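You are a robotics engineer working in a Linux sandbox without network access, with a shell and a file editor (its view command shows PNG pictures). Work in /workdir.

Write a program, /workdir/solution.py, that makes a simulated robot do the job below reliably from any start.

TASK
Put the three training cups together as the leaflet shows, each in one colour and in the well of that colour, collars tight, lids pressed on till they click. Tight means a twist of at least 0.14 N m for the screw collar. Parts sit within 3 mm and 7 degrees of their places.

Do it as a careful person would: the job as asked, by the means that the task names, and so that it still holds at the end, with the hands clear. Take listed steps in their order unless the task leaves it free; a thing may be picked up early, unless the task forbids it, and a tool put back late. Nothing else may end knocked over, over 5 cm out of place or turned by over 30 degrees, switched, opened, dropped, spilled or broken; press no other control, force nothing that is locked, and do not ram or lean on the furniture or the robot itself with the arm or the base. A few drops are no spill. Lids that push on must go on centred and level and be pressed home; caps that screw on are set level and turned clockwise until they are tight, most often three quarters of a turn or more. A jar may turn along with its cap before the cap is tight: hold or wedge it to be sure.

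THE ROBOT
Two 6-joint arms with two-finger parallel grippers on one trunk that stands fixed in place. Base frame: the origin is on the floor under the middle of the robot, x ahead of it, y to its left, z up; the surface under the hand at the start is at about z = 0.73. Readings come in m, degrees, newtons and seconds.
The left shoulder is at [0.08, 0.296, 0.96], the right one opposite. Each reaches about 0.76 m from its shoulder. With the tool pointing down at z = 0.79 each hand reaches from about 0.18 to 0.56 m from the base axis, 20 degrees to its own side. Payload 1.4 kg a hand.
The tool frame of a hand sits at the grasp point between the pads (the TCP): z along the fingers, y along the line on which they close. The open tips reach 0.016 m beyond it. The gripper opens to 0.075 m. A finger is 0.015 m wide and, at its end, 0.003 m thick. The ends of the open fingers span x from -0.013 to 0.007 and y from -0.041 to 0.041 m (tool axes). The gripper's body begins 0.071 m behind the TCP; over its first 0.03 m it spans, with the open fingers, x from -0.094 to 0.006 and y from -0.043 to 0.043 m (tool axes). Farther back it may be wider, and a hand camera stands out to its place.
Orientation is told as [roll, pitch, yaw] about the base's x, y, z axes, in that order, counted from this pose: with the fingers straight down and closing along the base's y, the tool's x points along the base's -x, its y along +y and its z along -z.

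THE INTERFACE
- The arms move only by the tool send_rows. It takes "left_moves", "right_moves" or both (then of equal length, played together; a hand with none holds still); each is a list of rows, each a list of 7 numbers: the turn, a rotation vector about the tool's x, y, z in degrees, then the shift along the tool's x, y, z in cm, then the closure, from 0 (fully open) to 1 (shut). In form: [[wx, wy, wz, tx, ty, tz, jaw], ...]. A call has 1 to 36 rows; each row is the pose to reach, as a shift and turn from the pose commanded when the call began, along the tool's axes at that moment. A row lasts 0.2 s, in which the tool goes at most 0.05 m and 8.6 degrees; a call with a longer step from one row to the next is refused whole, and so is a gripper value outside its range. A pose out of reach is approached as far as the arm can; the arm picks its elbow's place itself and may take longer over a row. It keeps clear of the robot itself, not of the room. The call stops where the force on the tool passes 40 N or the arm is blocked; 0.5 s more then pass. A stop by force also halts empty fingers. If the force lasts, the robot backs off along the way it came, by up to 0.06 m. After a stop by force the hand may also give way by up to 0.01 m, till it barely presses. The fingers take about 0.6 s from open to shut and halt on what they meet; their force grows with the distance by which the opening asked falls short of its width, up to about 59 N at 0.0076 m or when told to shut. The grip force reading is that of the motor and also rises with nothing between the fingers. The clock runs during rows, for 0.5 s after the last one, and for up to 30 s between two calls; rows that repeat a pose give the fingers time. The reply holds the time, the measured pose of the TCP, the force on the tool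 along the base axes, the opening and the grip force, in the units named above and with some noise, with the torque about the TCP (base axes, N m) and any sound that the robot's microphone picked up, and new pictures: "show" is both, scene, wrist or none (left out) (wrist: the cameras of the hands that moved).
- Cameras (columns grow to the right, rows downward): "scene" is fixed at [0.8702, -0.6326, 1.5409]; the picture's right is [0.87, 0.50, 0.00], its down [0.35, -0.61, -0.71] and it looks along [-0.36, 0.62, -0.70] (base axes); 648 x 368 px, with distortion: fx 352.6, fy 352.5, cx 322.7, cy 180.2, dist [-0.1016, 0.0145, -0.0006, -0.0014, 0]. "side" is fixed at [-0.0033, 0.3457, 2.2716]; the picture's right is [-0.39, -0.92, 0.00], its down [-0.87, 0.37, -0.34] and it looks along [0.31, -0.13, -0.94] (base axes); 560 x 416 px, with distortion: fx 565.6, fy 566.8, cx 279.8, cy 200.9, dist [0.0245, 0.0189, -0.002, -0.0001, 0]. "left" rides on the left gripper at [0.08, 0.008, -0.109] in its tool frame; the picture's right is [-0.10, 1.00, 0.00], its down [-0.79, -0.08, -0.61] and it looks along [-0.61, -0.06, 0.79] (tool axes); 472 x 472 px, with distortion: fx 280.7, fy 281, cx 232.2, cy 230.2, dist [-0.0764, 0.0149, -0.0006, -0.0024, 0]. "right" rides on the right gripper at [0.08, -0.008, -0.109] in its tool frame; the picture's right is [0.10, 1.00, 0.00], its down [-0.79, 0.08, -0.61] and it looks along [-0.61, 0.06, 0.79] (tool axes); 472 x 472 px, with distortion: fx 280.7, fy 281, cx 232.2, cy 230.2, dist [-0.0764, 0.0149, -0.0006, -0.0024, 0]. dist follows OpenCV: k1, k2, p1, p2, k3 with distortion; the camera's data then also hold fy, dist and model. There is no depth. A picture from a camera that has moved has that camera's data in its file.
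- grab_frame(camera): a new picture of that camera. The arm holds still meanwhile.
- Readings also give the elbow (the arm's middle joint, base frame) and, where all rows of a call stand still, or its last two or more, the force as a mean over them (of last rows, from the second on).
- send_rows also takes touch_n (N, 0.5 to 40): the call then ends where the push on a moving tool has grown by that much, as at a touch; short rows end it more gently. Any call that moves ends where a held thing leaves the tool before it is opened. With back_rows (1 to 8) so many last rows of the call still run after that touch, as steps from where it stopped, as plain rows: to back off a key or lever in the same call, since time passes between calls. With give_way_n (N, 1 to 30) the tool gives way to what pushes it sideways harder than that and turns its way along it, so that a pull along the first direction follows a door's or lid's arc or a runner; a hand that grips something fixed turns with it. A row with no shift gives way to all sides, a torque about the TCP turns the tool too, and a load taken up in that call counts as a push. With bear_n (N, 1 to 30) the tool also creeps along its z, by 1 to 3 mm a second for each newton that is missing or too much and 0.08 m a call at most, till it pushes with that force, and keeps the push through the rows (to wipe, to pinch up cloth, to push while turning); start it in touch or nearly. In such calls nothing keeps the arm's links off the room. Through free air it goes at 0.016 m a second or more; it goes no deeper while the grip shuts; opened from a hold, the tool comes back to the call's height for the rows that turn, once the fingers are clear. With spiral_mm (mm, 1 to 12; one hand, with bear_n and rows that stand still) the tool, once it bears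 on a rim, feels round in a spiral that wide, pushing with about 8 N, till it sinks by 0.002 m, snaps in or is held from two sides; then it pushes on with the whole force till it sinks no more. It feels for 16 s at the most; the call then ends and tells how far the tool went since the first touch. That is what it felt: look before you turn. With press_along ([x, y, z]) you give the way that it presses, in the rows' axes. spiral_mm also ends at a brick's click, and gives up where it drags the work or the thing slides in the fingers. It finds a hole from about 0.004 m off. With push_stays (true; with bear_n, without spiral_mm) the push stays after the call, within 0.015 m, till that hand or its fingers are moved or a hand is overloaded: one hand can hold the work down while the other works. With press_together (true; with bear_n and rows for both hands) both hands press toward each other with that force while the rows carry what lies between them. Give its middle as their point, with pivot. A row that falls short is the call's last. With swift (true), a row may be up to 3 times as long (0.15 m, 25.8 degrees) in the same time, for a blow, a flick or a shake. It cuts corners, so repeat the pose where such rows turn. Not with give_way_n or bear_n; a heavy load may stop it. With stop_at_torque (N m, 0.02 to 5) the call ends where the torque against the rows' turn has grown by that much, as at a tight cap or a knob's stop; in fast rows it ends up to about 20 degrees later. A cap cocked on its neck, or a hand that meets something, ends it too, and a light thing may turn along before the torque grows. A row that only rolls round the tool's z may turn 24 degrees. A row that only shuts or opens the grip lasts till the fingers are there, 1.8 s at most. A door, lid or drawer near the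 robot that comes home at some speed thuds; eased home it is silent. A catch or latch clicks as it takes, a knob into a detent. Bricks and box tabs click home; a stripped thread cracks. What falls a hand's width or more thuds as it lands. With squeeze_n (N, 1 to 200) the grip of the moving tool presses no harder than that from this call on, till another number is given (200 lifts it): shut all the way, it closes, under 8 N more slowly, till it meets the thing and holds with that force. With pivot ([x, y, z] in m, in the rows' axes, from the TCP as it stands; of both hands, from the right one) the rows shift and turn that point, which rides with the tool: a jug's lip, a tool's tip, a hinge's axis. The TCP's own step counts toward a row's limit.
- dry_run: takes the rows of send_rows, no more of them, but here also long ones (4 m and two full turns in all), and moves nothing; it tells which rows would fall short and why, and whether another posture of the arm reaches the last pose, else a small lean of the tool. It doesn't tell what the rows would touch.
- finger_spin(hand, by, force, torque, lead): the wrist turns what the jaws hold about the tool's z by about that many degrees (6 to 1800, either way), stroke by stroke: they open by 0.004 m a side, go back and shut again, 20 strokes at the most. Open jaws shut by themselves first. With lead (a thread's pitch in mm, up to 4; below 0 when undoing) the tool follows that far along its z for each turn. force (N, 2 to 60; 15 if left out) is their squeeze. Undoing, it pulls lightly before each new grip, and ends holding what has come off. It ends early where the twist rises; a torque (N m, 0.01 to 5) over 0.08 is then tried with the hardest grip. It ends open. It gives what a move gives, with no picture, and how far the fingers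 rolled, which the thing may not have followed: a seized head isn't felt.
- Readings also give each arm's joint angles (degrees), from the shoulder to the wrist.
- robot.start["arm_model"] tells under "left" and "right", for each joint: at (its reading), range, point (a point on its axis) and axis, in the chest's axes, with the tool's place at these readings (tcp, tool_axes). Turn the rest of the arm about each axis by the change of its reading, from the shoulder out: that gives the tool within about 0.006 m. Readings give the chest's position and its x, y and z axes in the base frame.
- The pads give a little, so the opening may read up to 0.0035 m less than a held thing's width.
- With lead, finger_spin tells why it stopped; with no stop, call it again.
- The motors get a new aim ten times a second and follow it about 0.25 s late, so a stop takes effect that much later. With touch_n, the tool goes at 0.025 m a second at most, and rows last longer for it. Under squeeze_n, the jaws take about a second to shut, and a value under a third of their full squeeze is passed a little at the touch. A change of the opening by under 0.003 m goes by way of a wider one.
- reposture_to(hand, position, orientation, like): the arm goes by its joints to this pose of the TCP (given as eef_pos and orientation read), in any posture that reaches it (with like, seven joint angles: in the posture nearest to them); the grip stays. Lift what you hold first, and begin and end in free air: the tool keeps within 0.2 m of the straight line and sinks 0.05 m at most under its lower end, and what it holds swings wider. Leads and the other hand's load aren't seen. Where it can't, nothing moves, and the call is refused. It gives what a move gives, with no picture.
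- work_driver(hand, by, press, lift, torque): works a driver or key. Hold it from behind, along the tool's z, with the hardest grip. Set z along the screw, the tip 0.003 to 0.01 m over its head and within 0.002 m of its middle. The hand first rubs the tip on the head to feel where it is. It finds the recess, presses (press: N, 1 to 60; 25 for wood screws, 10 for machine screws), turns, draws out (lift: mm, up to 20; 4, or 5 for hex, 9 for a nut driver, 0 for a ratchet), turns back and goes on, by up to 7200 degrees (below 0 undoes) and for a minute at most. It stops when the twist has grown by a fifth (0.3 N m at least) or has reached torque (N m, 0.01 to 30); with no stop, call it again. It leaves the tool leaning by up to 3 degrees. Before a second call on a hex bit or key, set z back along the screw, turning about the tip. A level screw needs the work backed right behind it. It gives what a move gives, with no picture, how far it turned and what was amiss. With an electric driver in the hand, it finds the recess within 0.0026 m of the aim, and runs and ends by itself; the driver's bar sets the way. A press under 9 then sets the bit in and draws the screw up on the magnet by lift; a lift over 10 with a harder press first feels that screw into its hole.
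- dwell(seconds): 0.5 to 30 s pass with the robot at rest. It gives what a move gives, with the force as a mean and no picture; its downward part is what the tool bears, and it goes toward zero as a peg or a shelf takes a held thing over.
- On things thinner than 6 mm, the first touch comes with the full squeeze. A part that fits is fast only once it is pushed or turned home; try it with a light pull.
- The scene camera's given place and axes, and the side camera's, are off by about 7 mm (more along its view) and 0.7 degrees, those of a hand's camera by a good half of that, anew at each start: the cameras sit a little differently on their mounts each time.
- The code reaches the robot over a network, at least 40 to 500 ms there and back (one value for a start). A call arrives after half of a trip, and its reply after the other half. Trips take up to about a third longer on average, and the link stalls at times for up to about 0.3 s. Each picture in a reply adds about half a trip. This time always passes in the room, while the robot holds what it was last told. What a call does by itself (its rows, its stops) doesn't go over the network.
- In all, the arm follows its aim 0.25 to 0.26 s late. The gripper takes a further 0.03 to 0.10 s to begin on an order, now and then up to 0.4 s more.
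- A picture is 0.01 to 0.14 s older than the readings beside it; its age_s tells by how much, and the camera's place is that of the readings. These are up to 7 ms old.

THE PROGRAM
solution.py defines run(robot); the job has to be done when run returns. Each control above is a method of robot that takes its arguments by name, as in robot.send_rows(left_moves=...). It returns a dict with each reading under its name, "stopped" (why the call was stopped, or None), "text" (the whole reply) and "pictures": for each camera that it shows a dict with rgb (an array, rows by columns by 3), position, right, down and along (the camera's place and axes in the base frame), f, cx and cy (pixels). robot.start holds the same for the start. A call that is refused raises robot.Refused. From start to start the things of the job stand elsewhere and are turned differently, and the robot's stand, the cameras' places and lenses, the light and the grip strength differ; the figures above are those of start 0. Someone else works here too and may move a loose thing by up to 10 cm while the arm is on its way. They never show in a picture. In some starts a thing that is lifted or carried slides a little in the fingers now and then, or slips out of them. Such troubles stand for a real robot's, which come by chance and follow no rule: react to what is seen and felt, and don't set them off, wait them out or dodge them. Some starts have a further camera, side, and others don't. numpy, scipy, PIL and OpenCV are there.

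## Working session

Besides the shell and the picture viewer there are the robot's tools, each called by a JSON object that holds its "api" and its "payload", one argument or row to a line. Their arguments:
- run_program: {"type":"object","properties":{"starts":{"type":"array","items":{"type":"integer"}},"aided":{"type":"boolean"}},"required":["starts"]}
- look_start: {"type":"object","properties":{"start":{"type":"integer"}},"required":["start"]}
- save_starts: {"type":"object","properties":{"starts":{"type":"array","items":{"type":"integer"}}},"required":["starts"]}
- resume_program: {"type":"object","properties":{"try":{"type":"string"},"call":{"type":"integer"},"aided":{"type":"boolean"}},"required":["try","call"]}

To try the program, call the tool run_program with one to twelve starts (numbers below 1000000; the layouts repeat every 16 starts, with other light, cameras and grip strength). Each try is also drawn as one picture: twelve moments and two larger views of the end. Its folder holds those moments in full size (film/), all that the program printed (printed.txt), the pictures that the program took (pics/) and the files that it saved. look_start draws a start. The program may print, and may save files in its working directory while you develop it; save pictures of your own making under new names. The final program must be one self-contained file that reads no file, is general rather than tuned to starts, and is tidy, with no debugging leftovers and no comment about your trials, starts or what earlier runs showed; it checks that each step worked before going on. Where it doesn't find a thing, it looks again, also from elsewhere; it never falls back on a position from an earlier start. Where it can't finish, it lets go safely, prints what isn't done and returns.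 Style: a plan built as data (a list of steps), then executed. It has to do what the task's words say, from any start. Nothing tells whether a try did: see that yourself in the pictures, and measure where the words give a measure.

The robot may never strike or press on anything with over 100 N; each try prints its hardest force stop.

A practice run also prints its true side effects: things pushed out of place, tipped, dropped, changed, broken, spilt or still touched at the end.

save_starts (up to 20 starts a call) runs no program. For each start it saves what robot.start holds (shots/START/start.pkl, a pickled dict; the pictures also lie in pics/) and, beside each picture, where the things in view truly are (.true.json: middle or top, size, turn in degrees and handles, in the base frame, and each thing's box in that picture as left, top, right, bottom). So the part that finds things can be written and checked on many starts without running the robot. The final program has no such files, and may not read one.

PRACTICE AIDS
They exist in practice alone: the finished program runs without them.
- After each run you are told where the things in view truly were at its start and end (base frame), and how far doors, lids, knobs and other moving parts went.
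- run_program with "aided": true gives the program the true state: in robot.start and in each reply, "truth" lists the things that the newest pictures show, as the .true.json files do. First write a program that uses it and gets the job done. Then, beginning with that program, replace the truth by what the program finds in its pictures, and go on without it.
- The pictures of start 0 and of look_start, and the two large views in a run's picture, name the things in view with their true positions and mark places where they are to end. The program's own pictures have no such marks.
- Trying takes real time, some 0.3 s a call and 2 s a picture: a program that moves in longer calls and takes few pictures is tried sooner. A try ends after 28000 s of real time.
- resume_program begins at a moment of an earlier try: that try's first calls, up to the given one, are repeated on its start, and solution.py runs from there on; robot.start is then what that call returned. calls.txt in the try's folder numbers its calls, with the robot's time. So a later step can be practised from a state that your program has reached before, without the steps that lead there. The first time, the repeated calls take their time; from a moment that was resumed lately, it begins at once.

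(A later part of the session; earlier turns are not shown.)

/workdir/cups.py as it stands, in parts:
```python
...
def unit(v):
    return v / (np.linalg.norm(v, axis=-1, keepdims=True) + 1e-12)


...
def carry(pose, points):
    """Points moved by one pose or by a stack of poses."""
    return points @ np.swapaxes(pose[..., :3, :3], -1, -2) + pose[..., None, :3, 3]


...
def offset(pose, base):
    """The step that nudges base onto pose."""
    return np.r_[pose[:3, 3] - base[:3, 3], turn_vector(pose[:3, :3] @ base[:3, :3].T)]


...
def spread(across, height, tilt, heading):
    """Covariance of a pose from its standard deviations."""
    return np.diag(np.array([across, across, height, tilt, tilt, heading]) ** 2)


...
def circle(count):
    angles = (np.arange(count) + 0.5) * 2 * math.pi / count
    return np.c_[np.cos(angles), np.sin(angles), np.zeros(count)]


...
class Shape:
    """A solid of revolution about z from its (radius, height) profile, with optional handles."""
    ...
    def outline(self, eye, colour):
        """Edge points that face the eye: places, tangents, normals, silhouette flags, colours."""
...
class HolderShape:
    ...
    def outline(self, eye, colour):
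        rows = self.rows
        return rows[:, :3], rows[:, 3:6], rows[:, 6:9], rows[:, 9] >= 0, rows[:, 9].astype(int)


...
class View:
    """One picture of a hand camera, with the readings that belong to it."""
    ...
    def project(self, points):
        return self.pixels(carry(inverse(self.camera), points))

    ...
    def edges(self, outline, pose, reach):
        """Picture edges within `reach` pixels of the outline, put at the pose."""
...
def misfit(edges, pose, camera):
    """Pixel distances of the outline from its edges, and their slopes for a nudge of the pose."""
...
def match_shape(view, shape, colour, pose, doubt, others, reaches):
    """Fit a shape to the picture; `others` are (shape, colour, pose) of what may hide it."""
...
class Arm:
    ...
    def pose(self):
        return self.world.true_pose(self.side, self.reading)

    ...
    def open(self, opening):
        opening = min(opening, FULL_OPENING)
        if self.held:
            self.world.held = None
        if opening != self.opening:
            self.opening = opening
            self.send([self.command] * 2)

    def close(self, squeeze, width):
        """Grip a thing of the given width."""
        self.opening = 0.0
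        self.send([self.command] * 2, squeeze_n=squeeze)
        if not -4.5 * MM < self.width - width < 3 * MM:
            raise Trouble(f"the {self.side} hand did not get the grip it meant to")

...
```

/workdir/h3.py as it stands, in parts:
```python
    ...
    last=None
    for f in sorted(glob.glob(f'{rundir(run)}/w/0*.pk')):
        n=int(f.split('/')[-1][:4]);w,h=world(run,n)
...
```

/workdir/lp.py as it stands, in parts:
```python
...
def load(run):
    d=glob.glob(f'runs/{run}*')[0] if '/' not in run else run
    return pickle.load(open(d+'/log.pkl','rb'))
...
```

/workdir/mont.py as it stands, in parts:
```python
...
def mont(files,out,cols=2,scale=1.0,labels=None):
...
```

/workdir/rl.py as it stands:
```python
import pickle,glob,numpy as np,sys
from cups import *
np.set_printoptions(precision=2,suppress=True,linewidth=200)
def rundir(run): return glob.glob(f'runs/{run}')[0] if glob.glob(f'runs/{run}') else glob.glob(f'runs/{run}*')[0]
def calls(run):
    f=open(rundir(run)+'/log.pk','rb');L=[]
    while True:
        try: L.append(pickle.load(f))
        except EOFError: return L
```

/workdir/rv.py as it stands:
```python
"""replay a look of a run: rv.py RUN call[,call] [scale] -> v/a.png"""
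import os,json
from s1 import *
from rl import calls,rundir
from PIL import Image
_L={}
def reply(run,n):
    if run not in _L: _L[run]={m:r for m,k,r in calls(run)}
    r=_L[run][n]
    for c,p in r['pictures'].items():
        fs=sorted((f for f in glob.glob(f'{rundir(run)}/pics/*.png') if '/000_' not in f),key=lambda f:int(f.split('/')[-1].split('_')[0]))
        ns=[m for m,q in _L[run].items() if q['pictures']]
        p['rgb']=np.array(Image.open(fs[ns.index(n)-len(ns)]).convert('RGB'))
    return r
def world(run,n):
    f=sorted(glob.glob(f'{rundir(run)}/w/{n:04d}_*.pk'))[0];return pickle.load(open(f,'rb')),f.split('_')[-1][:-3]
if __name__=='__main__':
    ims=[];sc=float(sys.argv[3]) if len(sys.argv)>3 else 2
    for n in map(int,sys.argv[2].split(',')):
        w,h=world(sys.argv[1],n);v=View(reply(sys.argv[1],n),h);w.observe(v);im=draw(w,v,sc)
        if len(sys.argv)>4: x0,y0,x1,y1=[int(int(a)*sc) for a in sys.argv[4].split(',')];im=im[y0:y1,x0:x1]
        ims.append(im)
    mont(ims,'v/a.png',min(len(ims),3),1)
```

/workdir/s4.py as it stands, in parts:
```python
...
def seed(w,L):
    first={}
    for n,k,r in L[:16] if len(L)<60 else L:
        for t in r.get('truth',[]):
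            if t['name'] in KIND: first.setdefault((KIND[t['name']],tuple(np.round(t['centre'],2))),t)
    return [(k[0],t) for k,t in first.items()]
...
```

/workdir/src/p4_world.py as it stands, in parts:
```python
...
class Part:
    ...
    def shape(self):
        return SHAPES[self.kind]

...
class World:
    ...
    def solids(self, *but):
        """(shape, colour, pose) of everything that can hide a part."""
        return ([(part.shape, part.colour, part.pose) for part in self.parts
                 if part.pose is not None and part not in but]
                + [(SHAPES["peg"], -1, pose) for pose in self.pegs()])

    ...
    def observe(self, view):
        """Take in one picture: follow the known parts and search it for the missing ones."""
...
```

View /workdir/v/a.png

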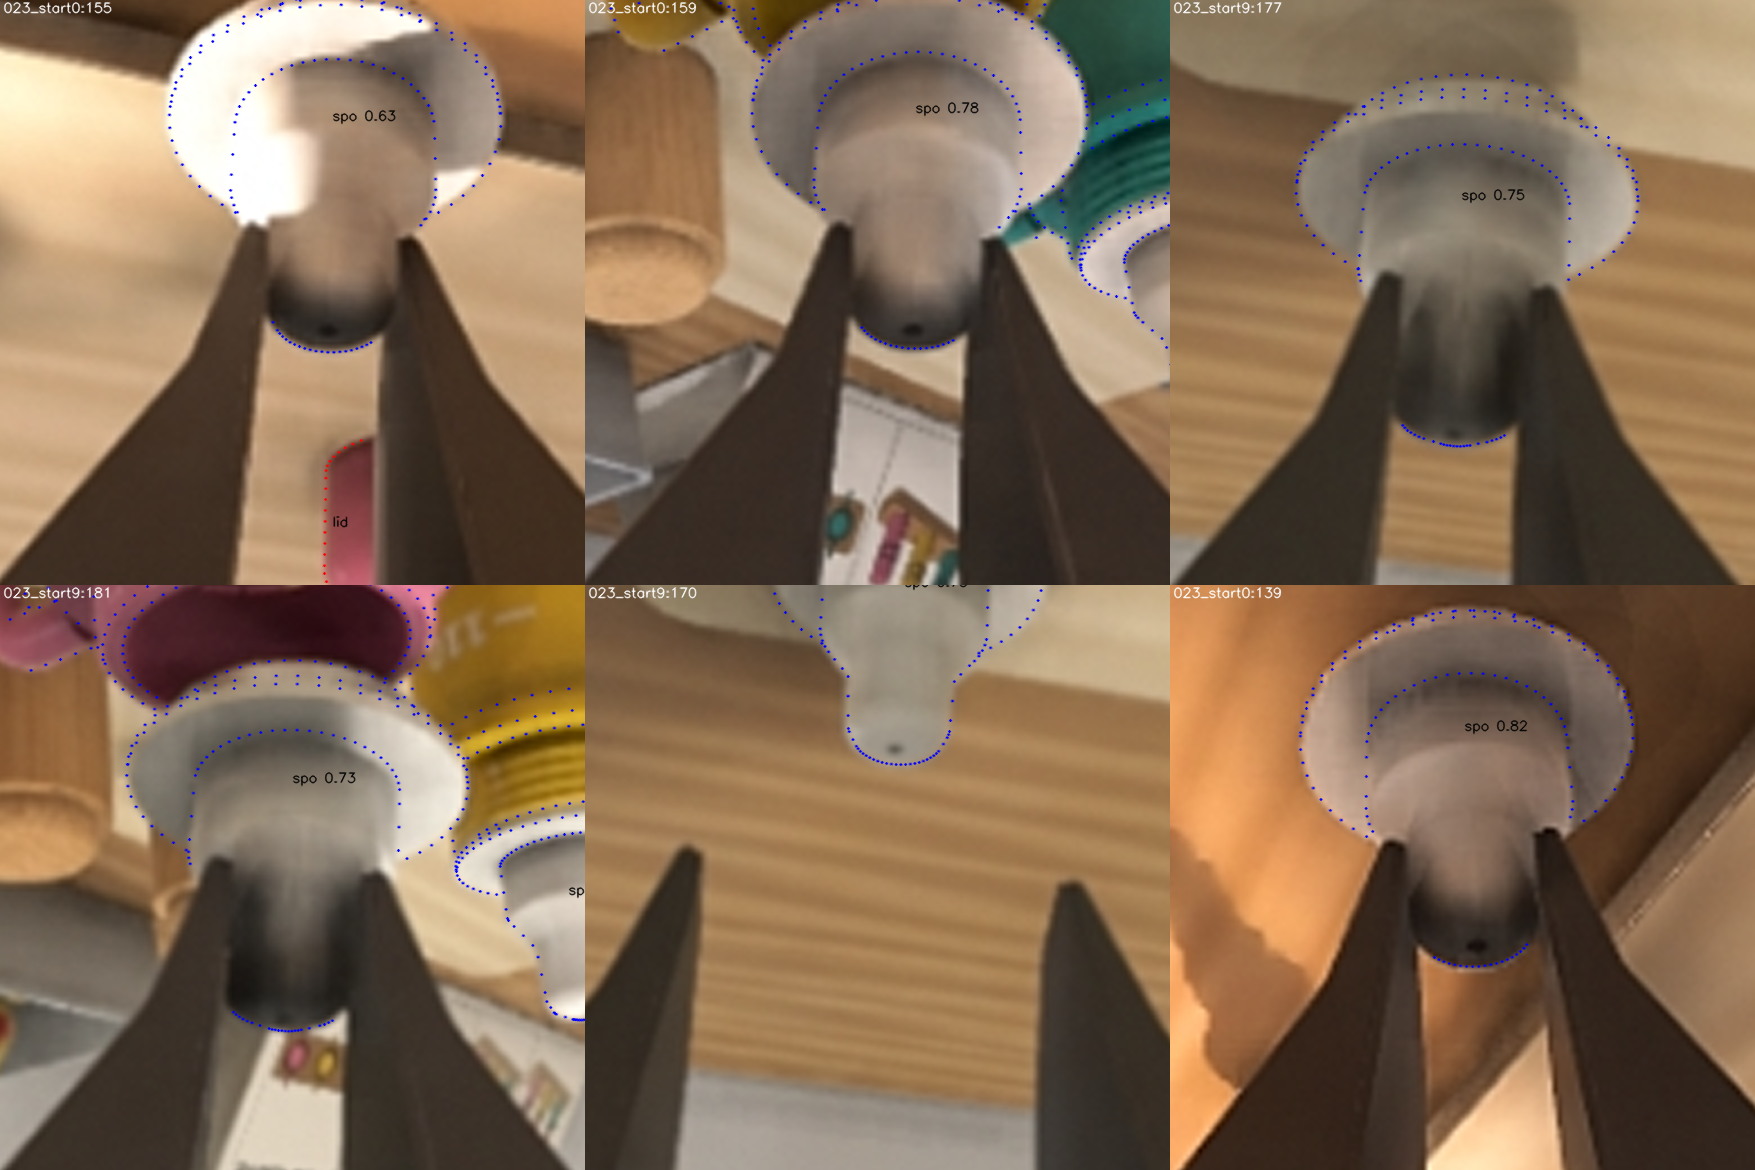

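```bash
cd /workdir && export OMP_NUM_THREADS=1 OPENBLAS_NUM_THREADS=1; cat > c2.py <<'EOF'
"""collect close views of parts: close.pk"""
from rv import *
out=[]
for run in sys.argv[1:]:
    for f in sorted(glob.glob(f'{rundir(run)}/w/0*.pk')):
        n=int(f.split('/')[-1][:4]);w,h=world(run,n)
        if n<26: continue
        v=View(reply(run,n),h);w.observe(v)
        for p in w.parts[1:]:
            if p.seen and p.pose is not None:
                ray=v.camera[:3,3]-p.middle;d=np.linalg.norm(ray)
                if d<.23: out.append(dict(run=run,n=n,side=h,i=p.index,kind=p.kind,d=d,ang=math.acos(ray@p.pose[:3,2]/d)/DEG,held=p is w.held,fitted=p.fitted,q=p.seen.quality,c=p.seen.count))
pickle.dump(out,open('close_%s.pk'%sys.argv[1],'wb'))
EOF
(python3 c2.py 023_start0 023_start1 & python3 c2.py 023_start3 023_start6 023_start9; wait); python3 - <<'EOF'
import pickle,glob
L=sum((pickle.load(open(f,'rb')) for f in glob.glob('/workdir/close_*.pk')),[])
S=[o for o in L if o['kind']=='spout' and not o['fitted']]
seen=set()
for o in sorted(S,key=lambda o:-o['ang']):
    k=(o['run'],o['i'],round(o['ang']/6),o['held'])
    if k in seen: continue
    seen.add(k)
    if len(seen)<26: print(o['run'],o['n'],o['i'],'%.3f %.0f'%(o['d'],o['ang']),o['held'],'%.2f %d'%(o['q'],o['c']))
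EOF
```

```text
023_start6 222 8 0.143 82 True 0.56 121
023_start6 210 8 0.194 75 False 0.67 134
023_start6 226 8 0.186 75 False 0.80 102
023_start1 452 9 0.202 66 False 0.71 123
023_start6 491 9 0.189 65 False 0.73 130
023_start3 239 9 0.150 62 True 0.69 109
023_start1 448 9 0.230 62 False 0.70 97
023_start6 487 9 0.214 61 False 0.79 129
023_start9 162 8 0.145 61 True 0.69 111
023_start6 154 8 0.228 61 False 0.56 95
023_start9 181 9 0.152 60 True 0.73 101
023_start3 174 7 0.150 59 True 0.72 110
023_start3 193 7 0.150 57 True 0.70 111
023_start3 231 9 0.198 56 False 0.71 108
023_start9 154 8 0.192 55 False 0.70 128
023_start3 170 7 0.197 53 False 0.76 131
023_start9 170 9 0.197 52 False 0.73 128
023_start3 255 8 0.155 51 True 0.78 99
023_start9 200 9 0.190 50 False 0.80 111
023_start0 157 8 0.156 50 True 0.62 104
023_start3 208 7 0.151 50 True 0.71 106
023_start3 167 7 0.206 50 False 0.84 100
023_start9 141 7 0.148 50 True 0.79 96
023_start1 219 8 0.148 49 True 0.70 97
023_start6 179 7 0.149 49 True 0.64 104
```

```bash
cd /workdir && export OMP_NUM_THREADS=1 OPENBLAS_NUM_THREADS=1; cat > zv.py <<'EOF'
"""zv.py run:call:index ... zoom on a part, raw above overlay"""
from rv import *
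ims=[];raw=[];N=int(os.environ.get('N',460))
for a in sys.argv[1:]:
    run,n,i=a.split(':');n=int(n)
    w,h=world(run,n);v=View(reply(run,n),h);w.observe(v);p=w.parts[int(i)]
    U=v.project(carry(p.pose,p.shape.cloud));c=(U.min(0)+U.max(0))/2;r=(U.max(0)-U.min(0)).max()/2+6;sc=N/2/r
    M=np.array([[sc,0,N/2-sc*c[0]],[0,sc,N/2-sc*c[1]]]);im=cv2.warpAffine(v.rgb.astype(np.uint8)[...,::-1],M,(N,N),flags=cv2.INTER_CUBIC)
    raw.append(im.copy());e=v.outline(p.shape,p.colour,p.pose,w.solids(p))
    for u in v.project(carry(p.pose,e.points)): cv2.circle(im,tuple(np.round((M@np.r_[u,1])*8).astype(int)),8,(255,0,0) if p.seen else (0,0,255),-1,cv2.LINE_AA,3)
    cv2.putText(im,a+(' %.2f'%p.seen.quality if p.seen else ''),(3,12),0,.45,(0,0,0),1,cv2.LINE_AA);ims.append(im)
mont((raw if os.environ.get('RAW','1')=='1' else [])+ims,'v/a.png',min(len(ims),4),1)
EOF
python3 zv.py 023_start6:222:8 023_start6:226:8 023_start3:239:9 023_start9:162:8
```

```text
(no output)
```

View /workdir/v/a.png

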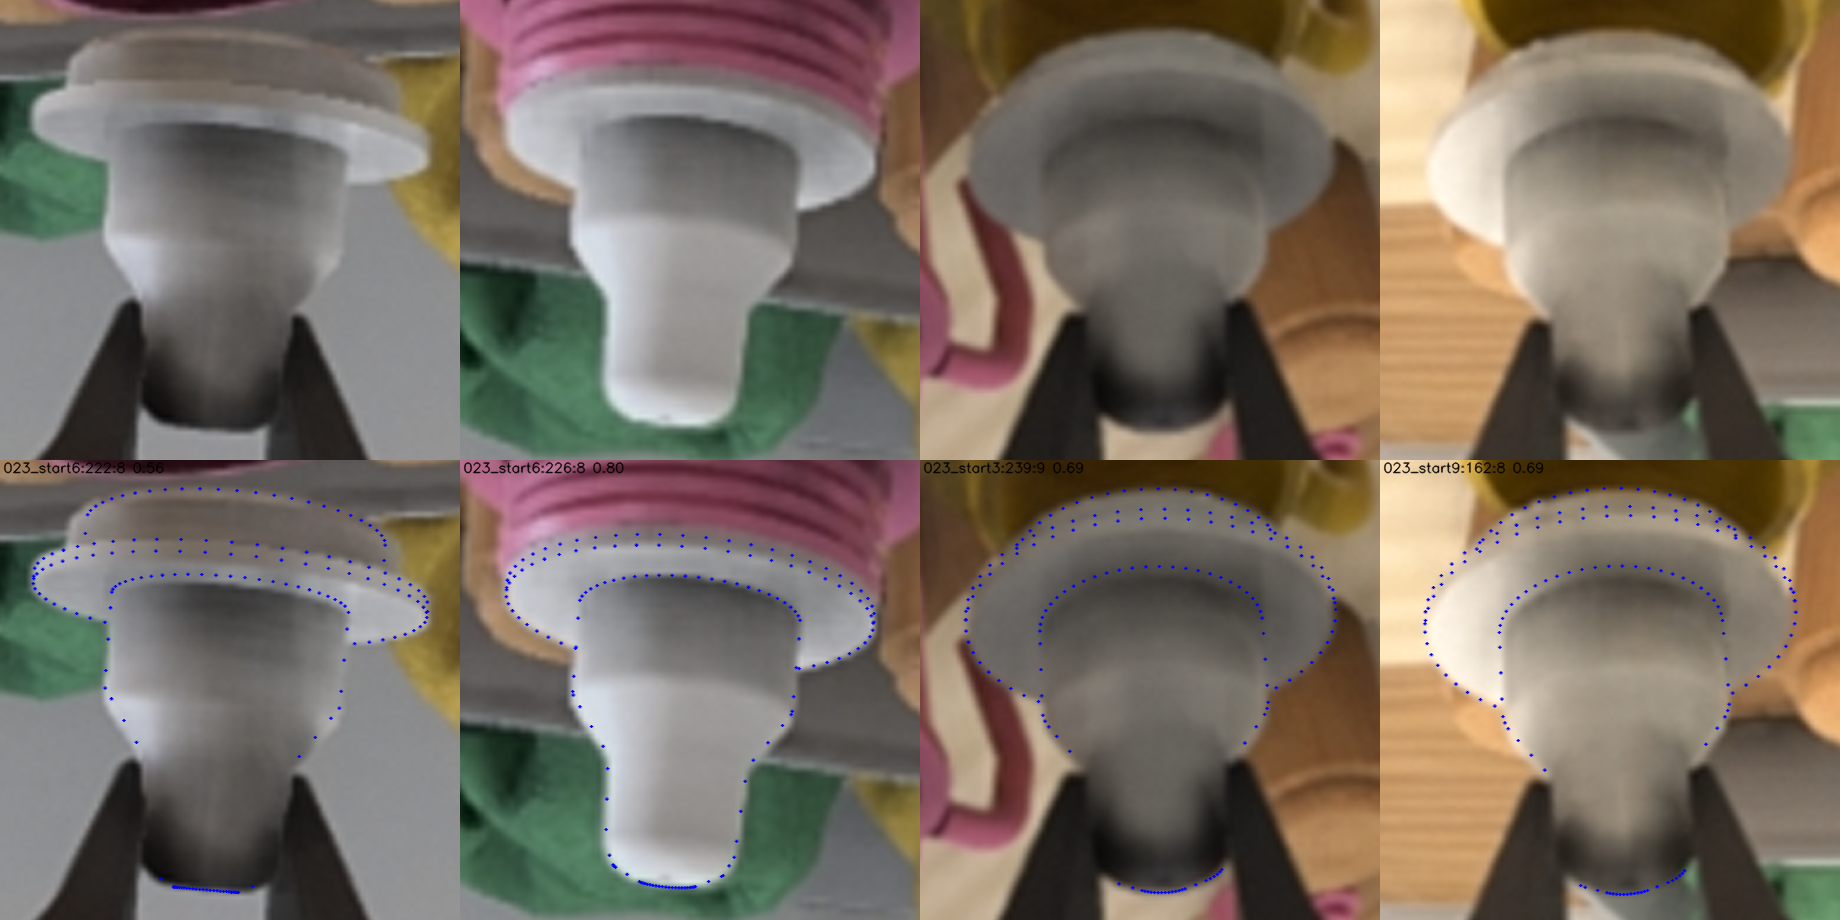

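```bash
cd /workdir && export OMP_NUM_THREADS=1 OPENBLAS_NUM_THREADS=1; cat > b1.py <<'EOF'
"""bundle fit of a profile: b1.py kind"""
from rv import *
import random
kind=sys.argv[1]
L=sum((pickle.load(open(f,'rb')) for f in glob.glob('/workdir/close_*.pk')),[])
S=[o for o in L if o['kind']==kind and o['c']>50];random.seed(1);random.shuffle(S)
seen={};sel=[]
for o in S:
    k=(o['run'],round(o['ang']/8),o['held'],o['fitted'])
    seen[k]=seen.get(k,0)+1
    if seen[k]<=(1 if o['fitted'] else 2): sel.append(o)
sel=sel[:70];V=[]
for o in sel:
    w,h=world(o['run'],o['n']);v=View(reply(o['run'],o['n']),h);w.observe(v);p=w.parts[o['i']]
    if p.pose is not None: V.append([v,p.colour,p.pose.copy(),w.solids(p),p.pose.copy()])
P0=SHAPES[kind].profile*1000
if len(sys.argv)>2: P0=np.array(eval(sys.argv[2]),float)
P=P0.copy();H=SHAPES[kind].handle*1000;n=len(P)
sig=np.full((n,2),.7);sig[P0[:,0]==0,0]=1e-3;sig[P0[:,1]==0,1]=1e-3
for it in range(7):
    sh=Shape(P,H);A=np.diag(1/sig.ravel()**2);b=-(P-P0).ravel()/sig.ravel()**2;qs=[];cnt=np.zeros(n);dep=[]
    for e in V:
        v,col,pose,others,pose0=e
        dbt=spread(2*MM,2*MM,2*DEG,3*DEG)
        m=match_shape(v,sh,col,pose,dbt,others,(3,2))
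        if not m or m.quality<.45: continue
        e[2]=pose=m.pose;qs.append(m.quality);dep.append((pose[:3,3]-pose0[:3,3])@unit(pose0[:3,3]-v.camera[:3,3])*1000)
        ol=v.outline(sh,col,pose,others);E=v.edges(ol,pose,2.5)
        if E is None: continue
        err,sl=misfit(E,pose,v.camera);wt=E.weights*np.where(E.silhouette,1,.5)/(.6*(1+(err/1.)**2))**2
        rz=np.c_[np.hypot(*E.points[:,:2].T),E.points[:,2]]*1000;a,d=P,np.roll(P,-1,0)-P
        t=np.clip(((rz[:,None]-a)*d).sum(2)/(d*d).sum(1),0,1);dist=np.linalg.norm(a+t[...,None]*d-rz[:,None],axis=2);j=dist.argmin(1);r=np.arange(len(j));t=t[r,j];on=dist[r,j]<.2
        loc=sl[:,:3]@pose[:3,:3]*MM;g=np.c_[(loc[:,:2]*unit(E.points[:,:2])).sum(1),loc[:,2]]*on[:,None]
        J=np.zeros((len(j),n,2));J[r,j]+=g*(1-t)[:,None];J[r,(j+1)%n]+=g*t[:,None];J=J.reshape(len(j),-1)
        np.add.at(cnt,np.where(t<.5,j,(j+1)%n),on*E.weights)
        pri=np.linalg.inv(dbt);Hp=sl.T@(sl*wt[:,None])+pri;Hx=J.T@(sl*wt[:,None]);gp=-sl.T@(wt*err)-pri@offset(pose,pose0)
        A+=J.T@(J*wt[:,None])-Hx@np.linalg.solve(Hp,Hx.T);b+=-J.T@(wt*err)-Hx@np.linalg.solve(Hp,gp)
    P=P+np.linalg.solve(A,b).reshape(n,2)
    print(it,len(qs),'q %.3f'%np.mean(qs),'depth %.2f sd %.2f'%(np.mean(dep),np.std(dep)))
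sd=np.sqrt(np.diag(np.linalg.inv(A))).reshape(n,2)
for a,b,c,d in zip(P0,P,sd,cnt): print(a,'->',b,c,int(d))
EOF
(python3 b1.py spout "[(0,0),(16.5,0),(17.5,1.2),(17.5,6),(21,6),(21,8),(12.5,8),(12.5,19),(8,26),(7.5,34.4),(6.4,36.7),(3.5,38),(0,38)]" > o1.txt; python3 b1.py lid >> o1.txt) & (python3 b1.py collar > o2.txt; python3 b1.py cup >> o2.txt;  python3 b1.py ring >> o2.txt); wait; cat o1.txt o2.txt
```

```text
0 70 q 0.799 depth 0.24 sd 1.15
1 70 q 0.810 depth 0.00 sd 1.22
2 70 q 0.813 depth 0.02 sd 1.25
3 70 q 0.813 depth 0.02 sd 1.28
4 70 q 0.816 depth 0.05 sd 1.28
5 70 q 0.811 depth 0.02 sd 1.29
6 70 q 0.810 depth 0.01 sd 1.32
[0. 0.] -> [ 0. -0.] [0. 0.] 0
[16.5  0. ] -> [16.68 -0.  ] [0.14 0.  ] 235
[17.5  1.2] -> [20.09  4.58] [0.06 0.15] 905
[17.5  6. ] -> [17.5  6. ] [0.7 0.7] 0
[21.  6.] -> [20.57  5.42] [0.04 0.14] 1152
[21.  8.] -> [21.06  7.49] [0.03 0.13] 2468
[12.5  8. ] -> [12.51  7.59] [0.03 0.13] 1424
[12.5 19. ] -> [12.51 18.66] [0.03 0.14] 796
[ 8. 26.] -> [ 8.12 25.07] [0.05 0.19] 152
[ 7.5 34.4] -> [ 7.45 34.97] [0.03 0.15] 456
[ 6.4 36.7] -> [ 6.47 36.6 ] [0.07 0.14] 797
[ 3.5 38. ] -> [ 5.16 37.45] [0.16 0.14] 349
[ 0. 38.] -> [-0. 38.] [0.  0.7] 0
0 52 q 0.804 depth 0.09 sd 0.89
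1 52 q 0.820 depth 0.00 sd 0.99
2 52 q 0.821 depth -0.05 sd 1.02
3 52 q 0.820 depth -0.05 sd 1.05
4 52 q 0.821 depth -0.04 sd 1.07
5 52 q 0.821 depth -0.03 sd 1.08
6 52 q 0.821 depth -0.03 sd 1.10
[22.  0.] -> [22.  0.] [0.7 0. ] 0
[24.9  0. ] -> [24.89  0.  ] [0.04 0.  ] 1460
[24.9 26.2] -> [24.87 24.99] [0.05 0.23] 443
[24.  29.7] -> [23.74 30.02] [0.14 0.47] 183
[22.2 32.4] -> [23.3  31.29] [0.08 0.11] 606
[19.3 34.4] -> [18.56 35.13] [0.13 0.11] 591
[15.9 35. ] -> [15.91 35.31] [0.7  0.12] 27
[ 0. 35.] -> [ 0. 35.] [0.  0.7] 0
[ 0. 32.] -> [ 0. 32.] [0.  0.7] 0
[22. 29.] -> [22. 29.] [0.7 0.7] 0
0 70 q 0.719 depth -0.10 sd 0.75
1 70 q 0.757 depth -0.01 sd 1.00
2 70 q 0.768 depth -0.01 sd 1.23
3 70 q 0.775 depth -0.03 sd 1.36
4 70 q 0.777 depth -0.07 sd 1.43
5 70 q 0.779 depth -0.08 sd 1.48
6 70 q 0.780 depth -0.07 sd 1.54
[22.  0.] -> [22.67 -0.  ] [0.1 0. ] 291
[26.2  0. ] -> [26.47  0.  ] [0.04 0.  ] 1752
[26.3 17.2] -> [26.58 17.05] [0.04 0.04] 2264
[20.7 17.2] -> [21.74 17.96] [0.04 0.04] 1478
[20.6 25.2] -> [20.4  24.56] [0.03 0.04] 2834
[13.5 25.1] -> [13.77 24.55] [0.02 0.04] 2244
[13.4 16. ] -> [13.81 14.85] [0.11 0.11] 290
[22. 16.] -> [22. 16.] [0.7 0.7] 0
0 70 q 0.743 depth -0.18 sd 0.56
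1 70 q 0.753 depth -0.06 sd 0.61
2 70 q 0.768 depth -0.01 sd 0.60
3 70 q 0.769 depth -0.03 sd 0.64
4 70 q 0.772 depth -0.03 sd 0.69
5 70 q 0.772 depth -0.01 sd 0.73
6 70 q 0.774 depth -0.01 sd 0.75
[0. 0.] -> [0. 0.] [0. 0.] 0
[24.  0.] -> [25.34  0.  ] [0.08 0.  ] 471
[25.9  2.5] -> [26.21  2.51] [0.03 0.15] 1405
[25.9 80.1] -> [25.69 79.6 ] [0.03 0.11] 2440
[21.1 80. ] -> [21.03 79.25] [0.05 0.12] 705
[21.1 83. ] -> [21.16 83.68] [0.1  0.58] 78
[21.7 85. ] -> [21.57 85.82] [0.04 0.42] 290
[21.7 95.3] -> [21.63 96.05] [0.04 0.15] 483
[20.8 97.8] -> [21.11 96.91] [0.05 0.12] 1257
[18.3 97.8] -> [18.37 97.51] [0.03 0.12] 3050
[18.3  3. ] -> [17.91  2.91] [0.45 0.69] 2
[0. 3.] -> [0. 3.] [0.  0.7] 0
0 70 q 0.809 depth -0.10 sd 0.63
1 70 q 0.814 depth -0.34 sd 0.87
2 70 q 0.816 depth -0.44 sd 1.00
3 70 q 0.817 depth -0.46 sd 1.10
4 70 q 0.816 depth -0.47 sd 1.18
5 70 q 0.816 depth -0.46 sd 1.24
6 70 q 0.817 depth -0.46 sd 1.30
[22.2  0. ] -> [22.27  0.  ] [0.03 0.  ] 749
[28.  0.] -> [27.82 -0.  ] [0.02 0.  ] 1076
[28.   4.1] -> [27.97  3.99] [0.02 0.02] 2157
[22.2  4.1] -> [22.09  4.  ] [0.02 0.02] 1862
```

```bash
cd /workdir && export OMP_NUM_THREADS=1 OPENBLAS_NUM_THREADS=1; python3 - <<'EOF'
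import pickle,glob
L=sum((pickle.load(open(f,'rb')) for f in glob.glob('/workdir/close_*.pk')),[])
for kind in ('collar','lid','cup'):
  S=[o for o in L if o['kind']==kind and o['c']>60 and o['d']<.19]
  seen=set()
  for o in sorted(S,key=lambda o:-o['ang']):
    k=(o['run'],o['i'],round(o['ang']/6),o['held'])
    if k in seen: continue
    seen.add(k)
    if len(seen)<9: print(kind,'%s:%d:%d'%(o['run'],o['n'],o['i']),'%.3f %.0f'%(o['d'],o['ang']),o['held'],o['fitted'],'%.2f %d'%(o['q'],o['c']))
EOF
```

```text
collar 023_start0:256:10 0.147 95 True False 0.83 87
collar 023_start3:476:12 0.148 95 True False 0.80 112
collar 023_start0:365:11 0.148 94 True False 0.70 79
collar 023_start9:221:10 0.144 89 True False 0.78 64
collar 023_start0:254:11 0.176 88 False False 0.77 97
collar 023_start3:486:12 0.187 87 False False 0.77 86
collar 023_start9:233:10 0.187 82 False False 0.65 99
collar 023_start9:329:11 0.144 75 True False 0.71 96
lid 023_start9:470:13 0.185 73 False False 0.90 80
lid 023_start0:592:13 0.148 65 True False 0.67 62
lid 023_start3:576:15 0.176 63 False False 0.88 80
lid 023_start3:626:13 0.184 58 False False 0.71 80
lid 023_start6:432:13 0.188 58 False False 0.89 80
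lid 023_start0:600:13 0.188 57 False False 0.91 61
lid 023_start0:642:14 0.187 56 False False 0.76 61
lid 023_start9:378:13 0.170 56 False False 0.87 80
cup 023_start3:45:1 0.139 106 True False 0.79 99
cup 023_start1:65:2 0.129 105 True False 0.76 93
cup 023_start1:67:2 0.129 105 True False 0.75 97
cup 023_start3:80:2 0.140 101 True False 0.74 97
cup 023_start3:54:1 0.184 99 False False 0.88 88
cup 023_start3:40:1 0.186 97 False False 0.84 128
cup 023_start1:72:2 0.174 97 False False 0.89 84
cup 023_start3:87:2 0.184 95 False False 0.87 90
```

```bash
cd /workdir && export OMP_NUM_THREADS=1 OPENBLAS_NUM_THREADS=1; python3 zv.py 023_start3:476:12 023_start9:329:11 023_start3:486:12 023_start3:45:1
```

```text
(no output)
```

View /workdir/v/a.png

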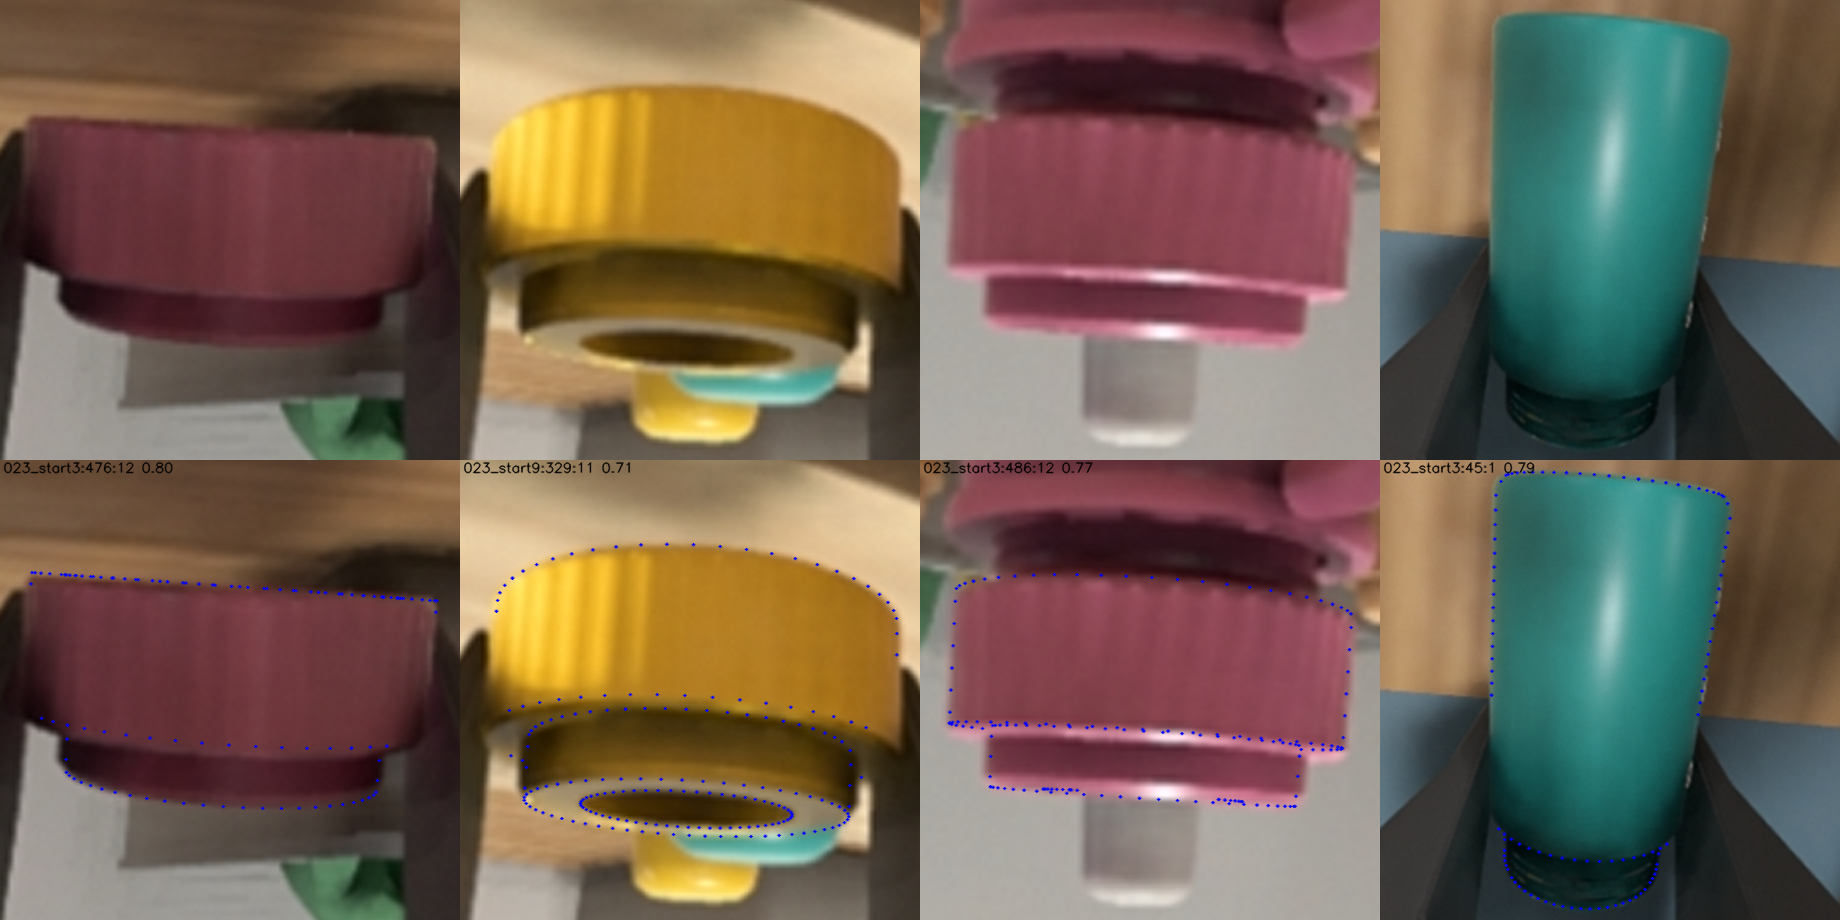

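```bash
cd /workdir && export OMP_NUM_THREADS=1 OPENBLAS_NUM_THREADS=1; sed -i 's/sig=np.full((n,2),.7)/sig=np.full((n,2),float(os.environ.get("SIG",.7)))/; s/for it in range(7)/for it in range(4)/' b1.py; export SIG=.1
(python3 b1.py spout "[(0,0),(16.7,0),(17.5,1.2),(17.5,6),(21,6),(21,8),(12.5,8),(12.5,19),(8.1,25.4),(7.5,35.3),(6.5,37),(5,37.9),(0,38)]" > o1.txt; python3 b1.py lid "[(22, 0), (24.9, 0), (24.9, 26), (24, 29.7), (22.2, 32.6), (19.3, 34.6), (15.9, 35.1),(0, 35.1), (0, 32), (22, 29)]" >> o1.txt) & (python3 b1.py collar "[(22.7,0),(26.5,0),(26.5,17.6),(21.3,18),(21.1,24.7),(13.7,24.8),(13.7,16),(22.7,16)]" > o2.txt; python3 b1.py collar "[(22.7,0),(26.5,0),(26.5,17.3),(25.5,18.2),(21.3,18.2),(21.3,24),(20.3,25),(13.7,25),(13.7,16),(22.7,16)]" >> o2.txt); wait; cat o1.txt o2.txt
```

```text
0 70 q 0.805 depth 0.90 sd 1.24
1 70 q 0.812 depth 0.51 sd 1.27
2 70 q 0.812 depth 0.46 sd 1.28
3 70 q 0.813 depth 0.45 sd 1.28
[0. 0.] -> [0. 0.] [0. 0.] 0
[16.7  0. ] -> [16.53  0.  ] [0.06 0.  ] 136
[17.5  1.2] -> [17.7   1.32] [0.06 0.08] 388
[17.5  6. ] -> [17.5  6. ] [0.1 0.1] 0
[21.  6.] -> [20.72  5.89] [0.03 0.05] 1148
[21.  8.] -> [21.06  7.92] [0.03 0.04] 2557
[12.5  8. ] -> [12.53  7.96] [0.03 0.05] 1425
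[12.5 19. ] -> [12.52 19.  ] [0.03 0.06] 790
[ 8.1 25.4] -> [ 8.11 25.39] [0.04 0.08] 150
[ 7.5 35.3] -> [ 7.46 35.28] [0.03 0.07] 529
[ 6.5 37. ] -> [ 6.45 36.92] [0.05 0.06] 737
[ 5.  37.9] -> [ 5.03 37.83] [0.08 0.06] 348
[ 0. 38.] -> [-0. 38.] [0.  0.1] 0
0 52 q 0.806 depth 0.25 sd 0.83
1 52 q 0.814 depth 0.14 sd 0.97
2 52 q 0.815 depth 0.11 sd 1.00
3 52 q 0.815 depth 0.11 sd 1.02
[22.  0.] -> [22.  0.] [0.1 0. ] 0
[24.9  0. ] -> [24.94 -0.  ] [0.04 0.  ] 1539
[24.9 26. ] -> [24.82 25.85] [0.03 0.09] 374
[24.  29.7] -> [23.89 29.87] [0.05 0.09] 340
[22.2 32.6] -> [22.25 32.33] [0.07 0.07] 417
[19.3 34.6] -> [19.18 34.72] [0.08 0.06] 554
[15.9 35.1] -> [15.91 35.23] [0.1  0.07] 59
[ 0.  35.1] -> [ 0.  35.1] [0.  0.1] 0
[ 0. 32.] -> [ 0. 32.] [0.  0.1] 0
[22. 29.] -> [22. 29.] [0.1 0.1] 0
0 70 q 0.734 depth 0.51 sd 1.11
1 70 q 0.755 depth 0.24 sd 1.27
2 70 q 0.766 depth 0.23 sd 1.32
3 70 q 0.773 depth 0.27 sd 1.34
[22.7  0. ] -> [22.85  0.  ] [0.07 0.  ] 267
[26.5  0. ] -> [26.45  0.  ] [0.04 0.  ] 1714
[26.5 17.6] -> [26.57 17.42] [0.03 0.03] 2341
[21.3 18. ] -> [21.72 18.04] [0.03 0.04] 1391
[21.1 24.7] -> [20.55 24.73] [0.03 0.03] 2832
[13.7 24.8] -> [13.81 24.73] [0.02 0.03] 2192
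[13.7 16. ] -> [13.47 15.52] [0.07 0.07] 303
[22.7 16. ] -> [22.7 16. ] [0.1 0.1] 0
0 70 q 0.794 depth 0.48 sd 0.97
1 70 q 0.814 depth 0.34 sd 1.09
2 70 q 0.817 depth 0.35 sd 1.16
3 70 q 0.818 depth 0.30 sd 1.17
[22.7  0. ] -> [22.8 -0. ] [0.07 0.  ] 268
[26.5  0. ] -> [26.42  0.  ] [0.04 0.  ] 1707
[26.5 17.3] -> [26.56 17.1 ] [0.03 0.06] 743
[25.5 18.2] -> [25.75 18.32] [0.05 0.04] 560
[21.3 18.2] -> [21.62 18.03] [0.03 0.04] 1147
[21.3 24. ] -> [21.54 23.55] [0.04 0.06] 730
[20.3 25. ] -> [20.19 24.96] [0.05 0.04] 1125
[13.7 25. ] -> [13.79 24.81] [0.02 0.03] 2187
[13.7 16. ] -> [13.45 15.54] [0.07 0.07] 305
[22.7 16. ] -> [22.7 16. ] [0.1 0.1] 0
```

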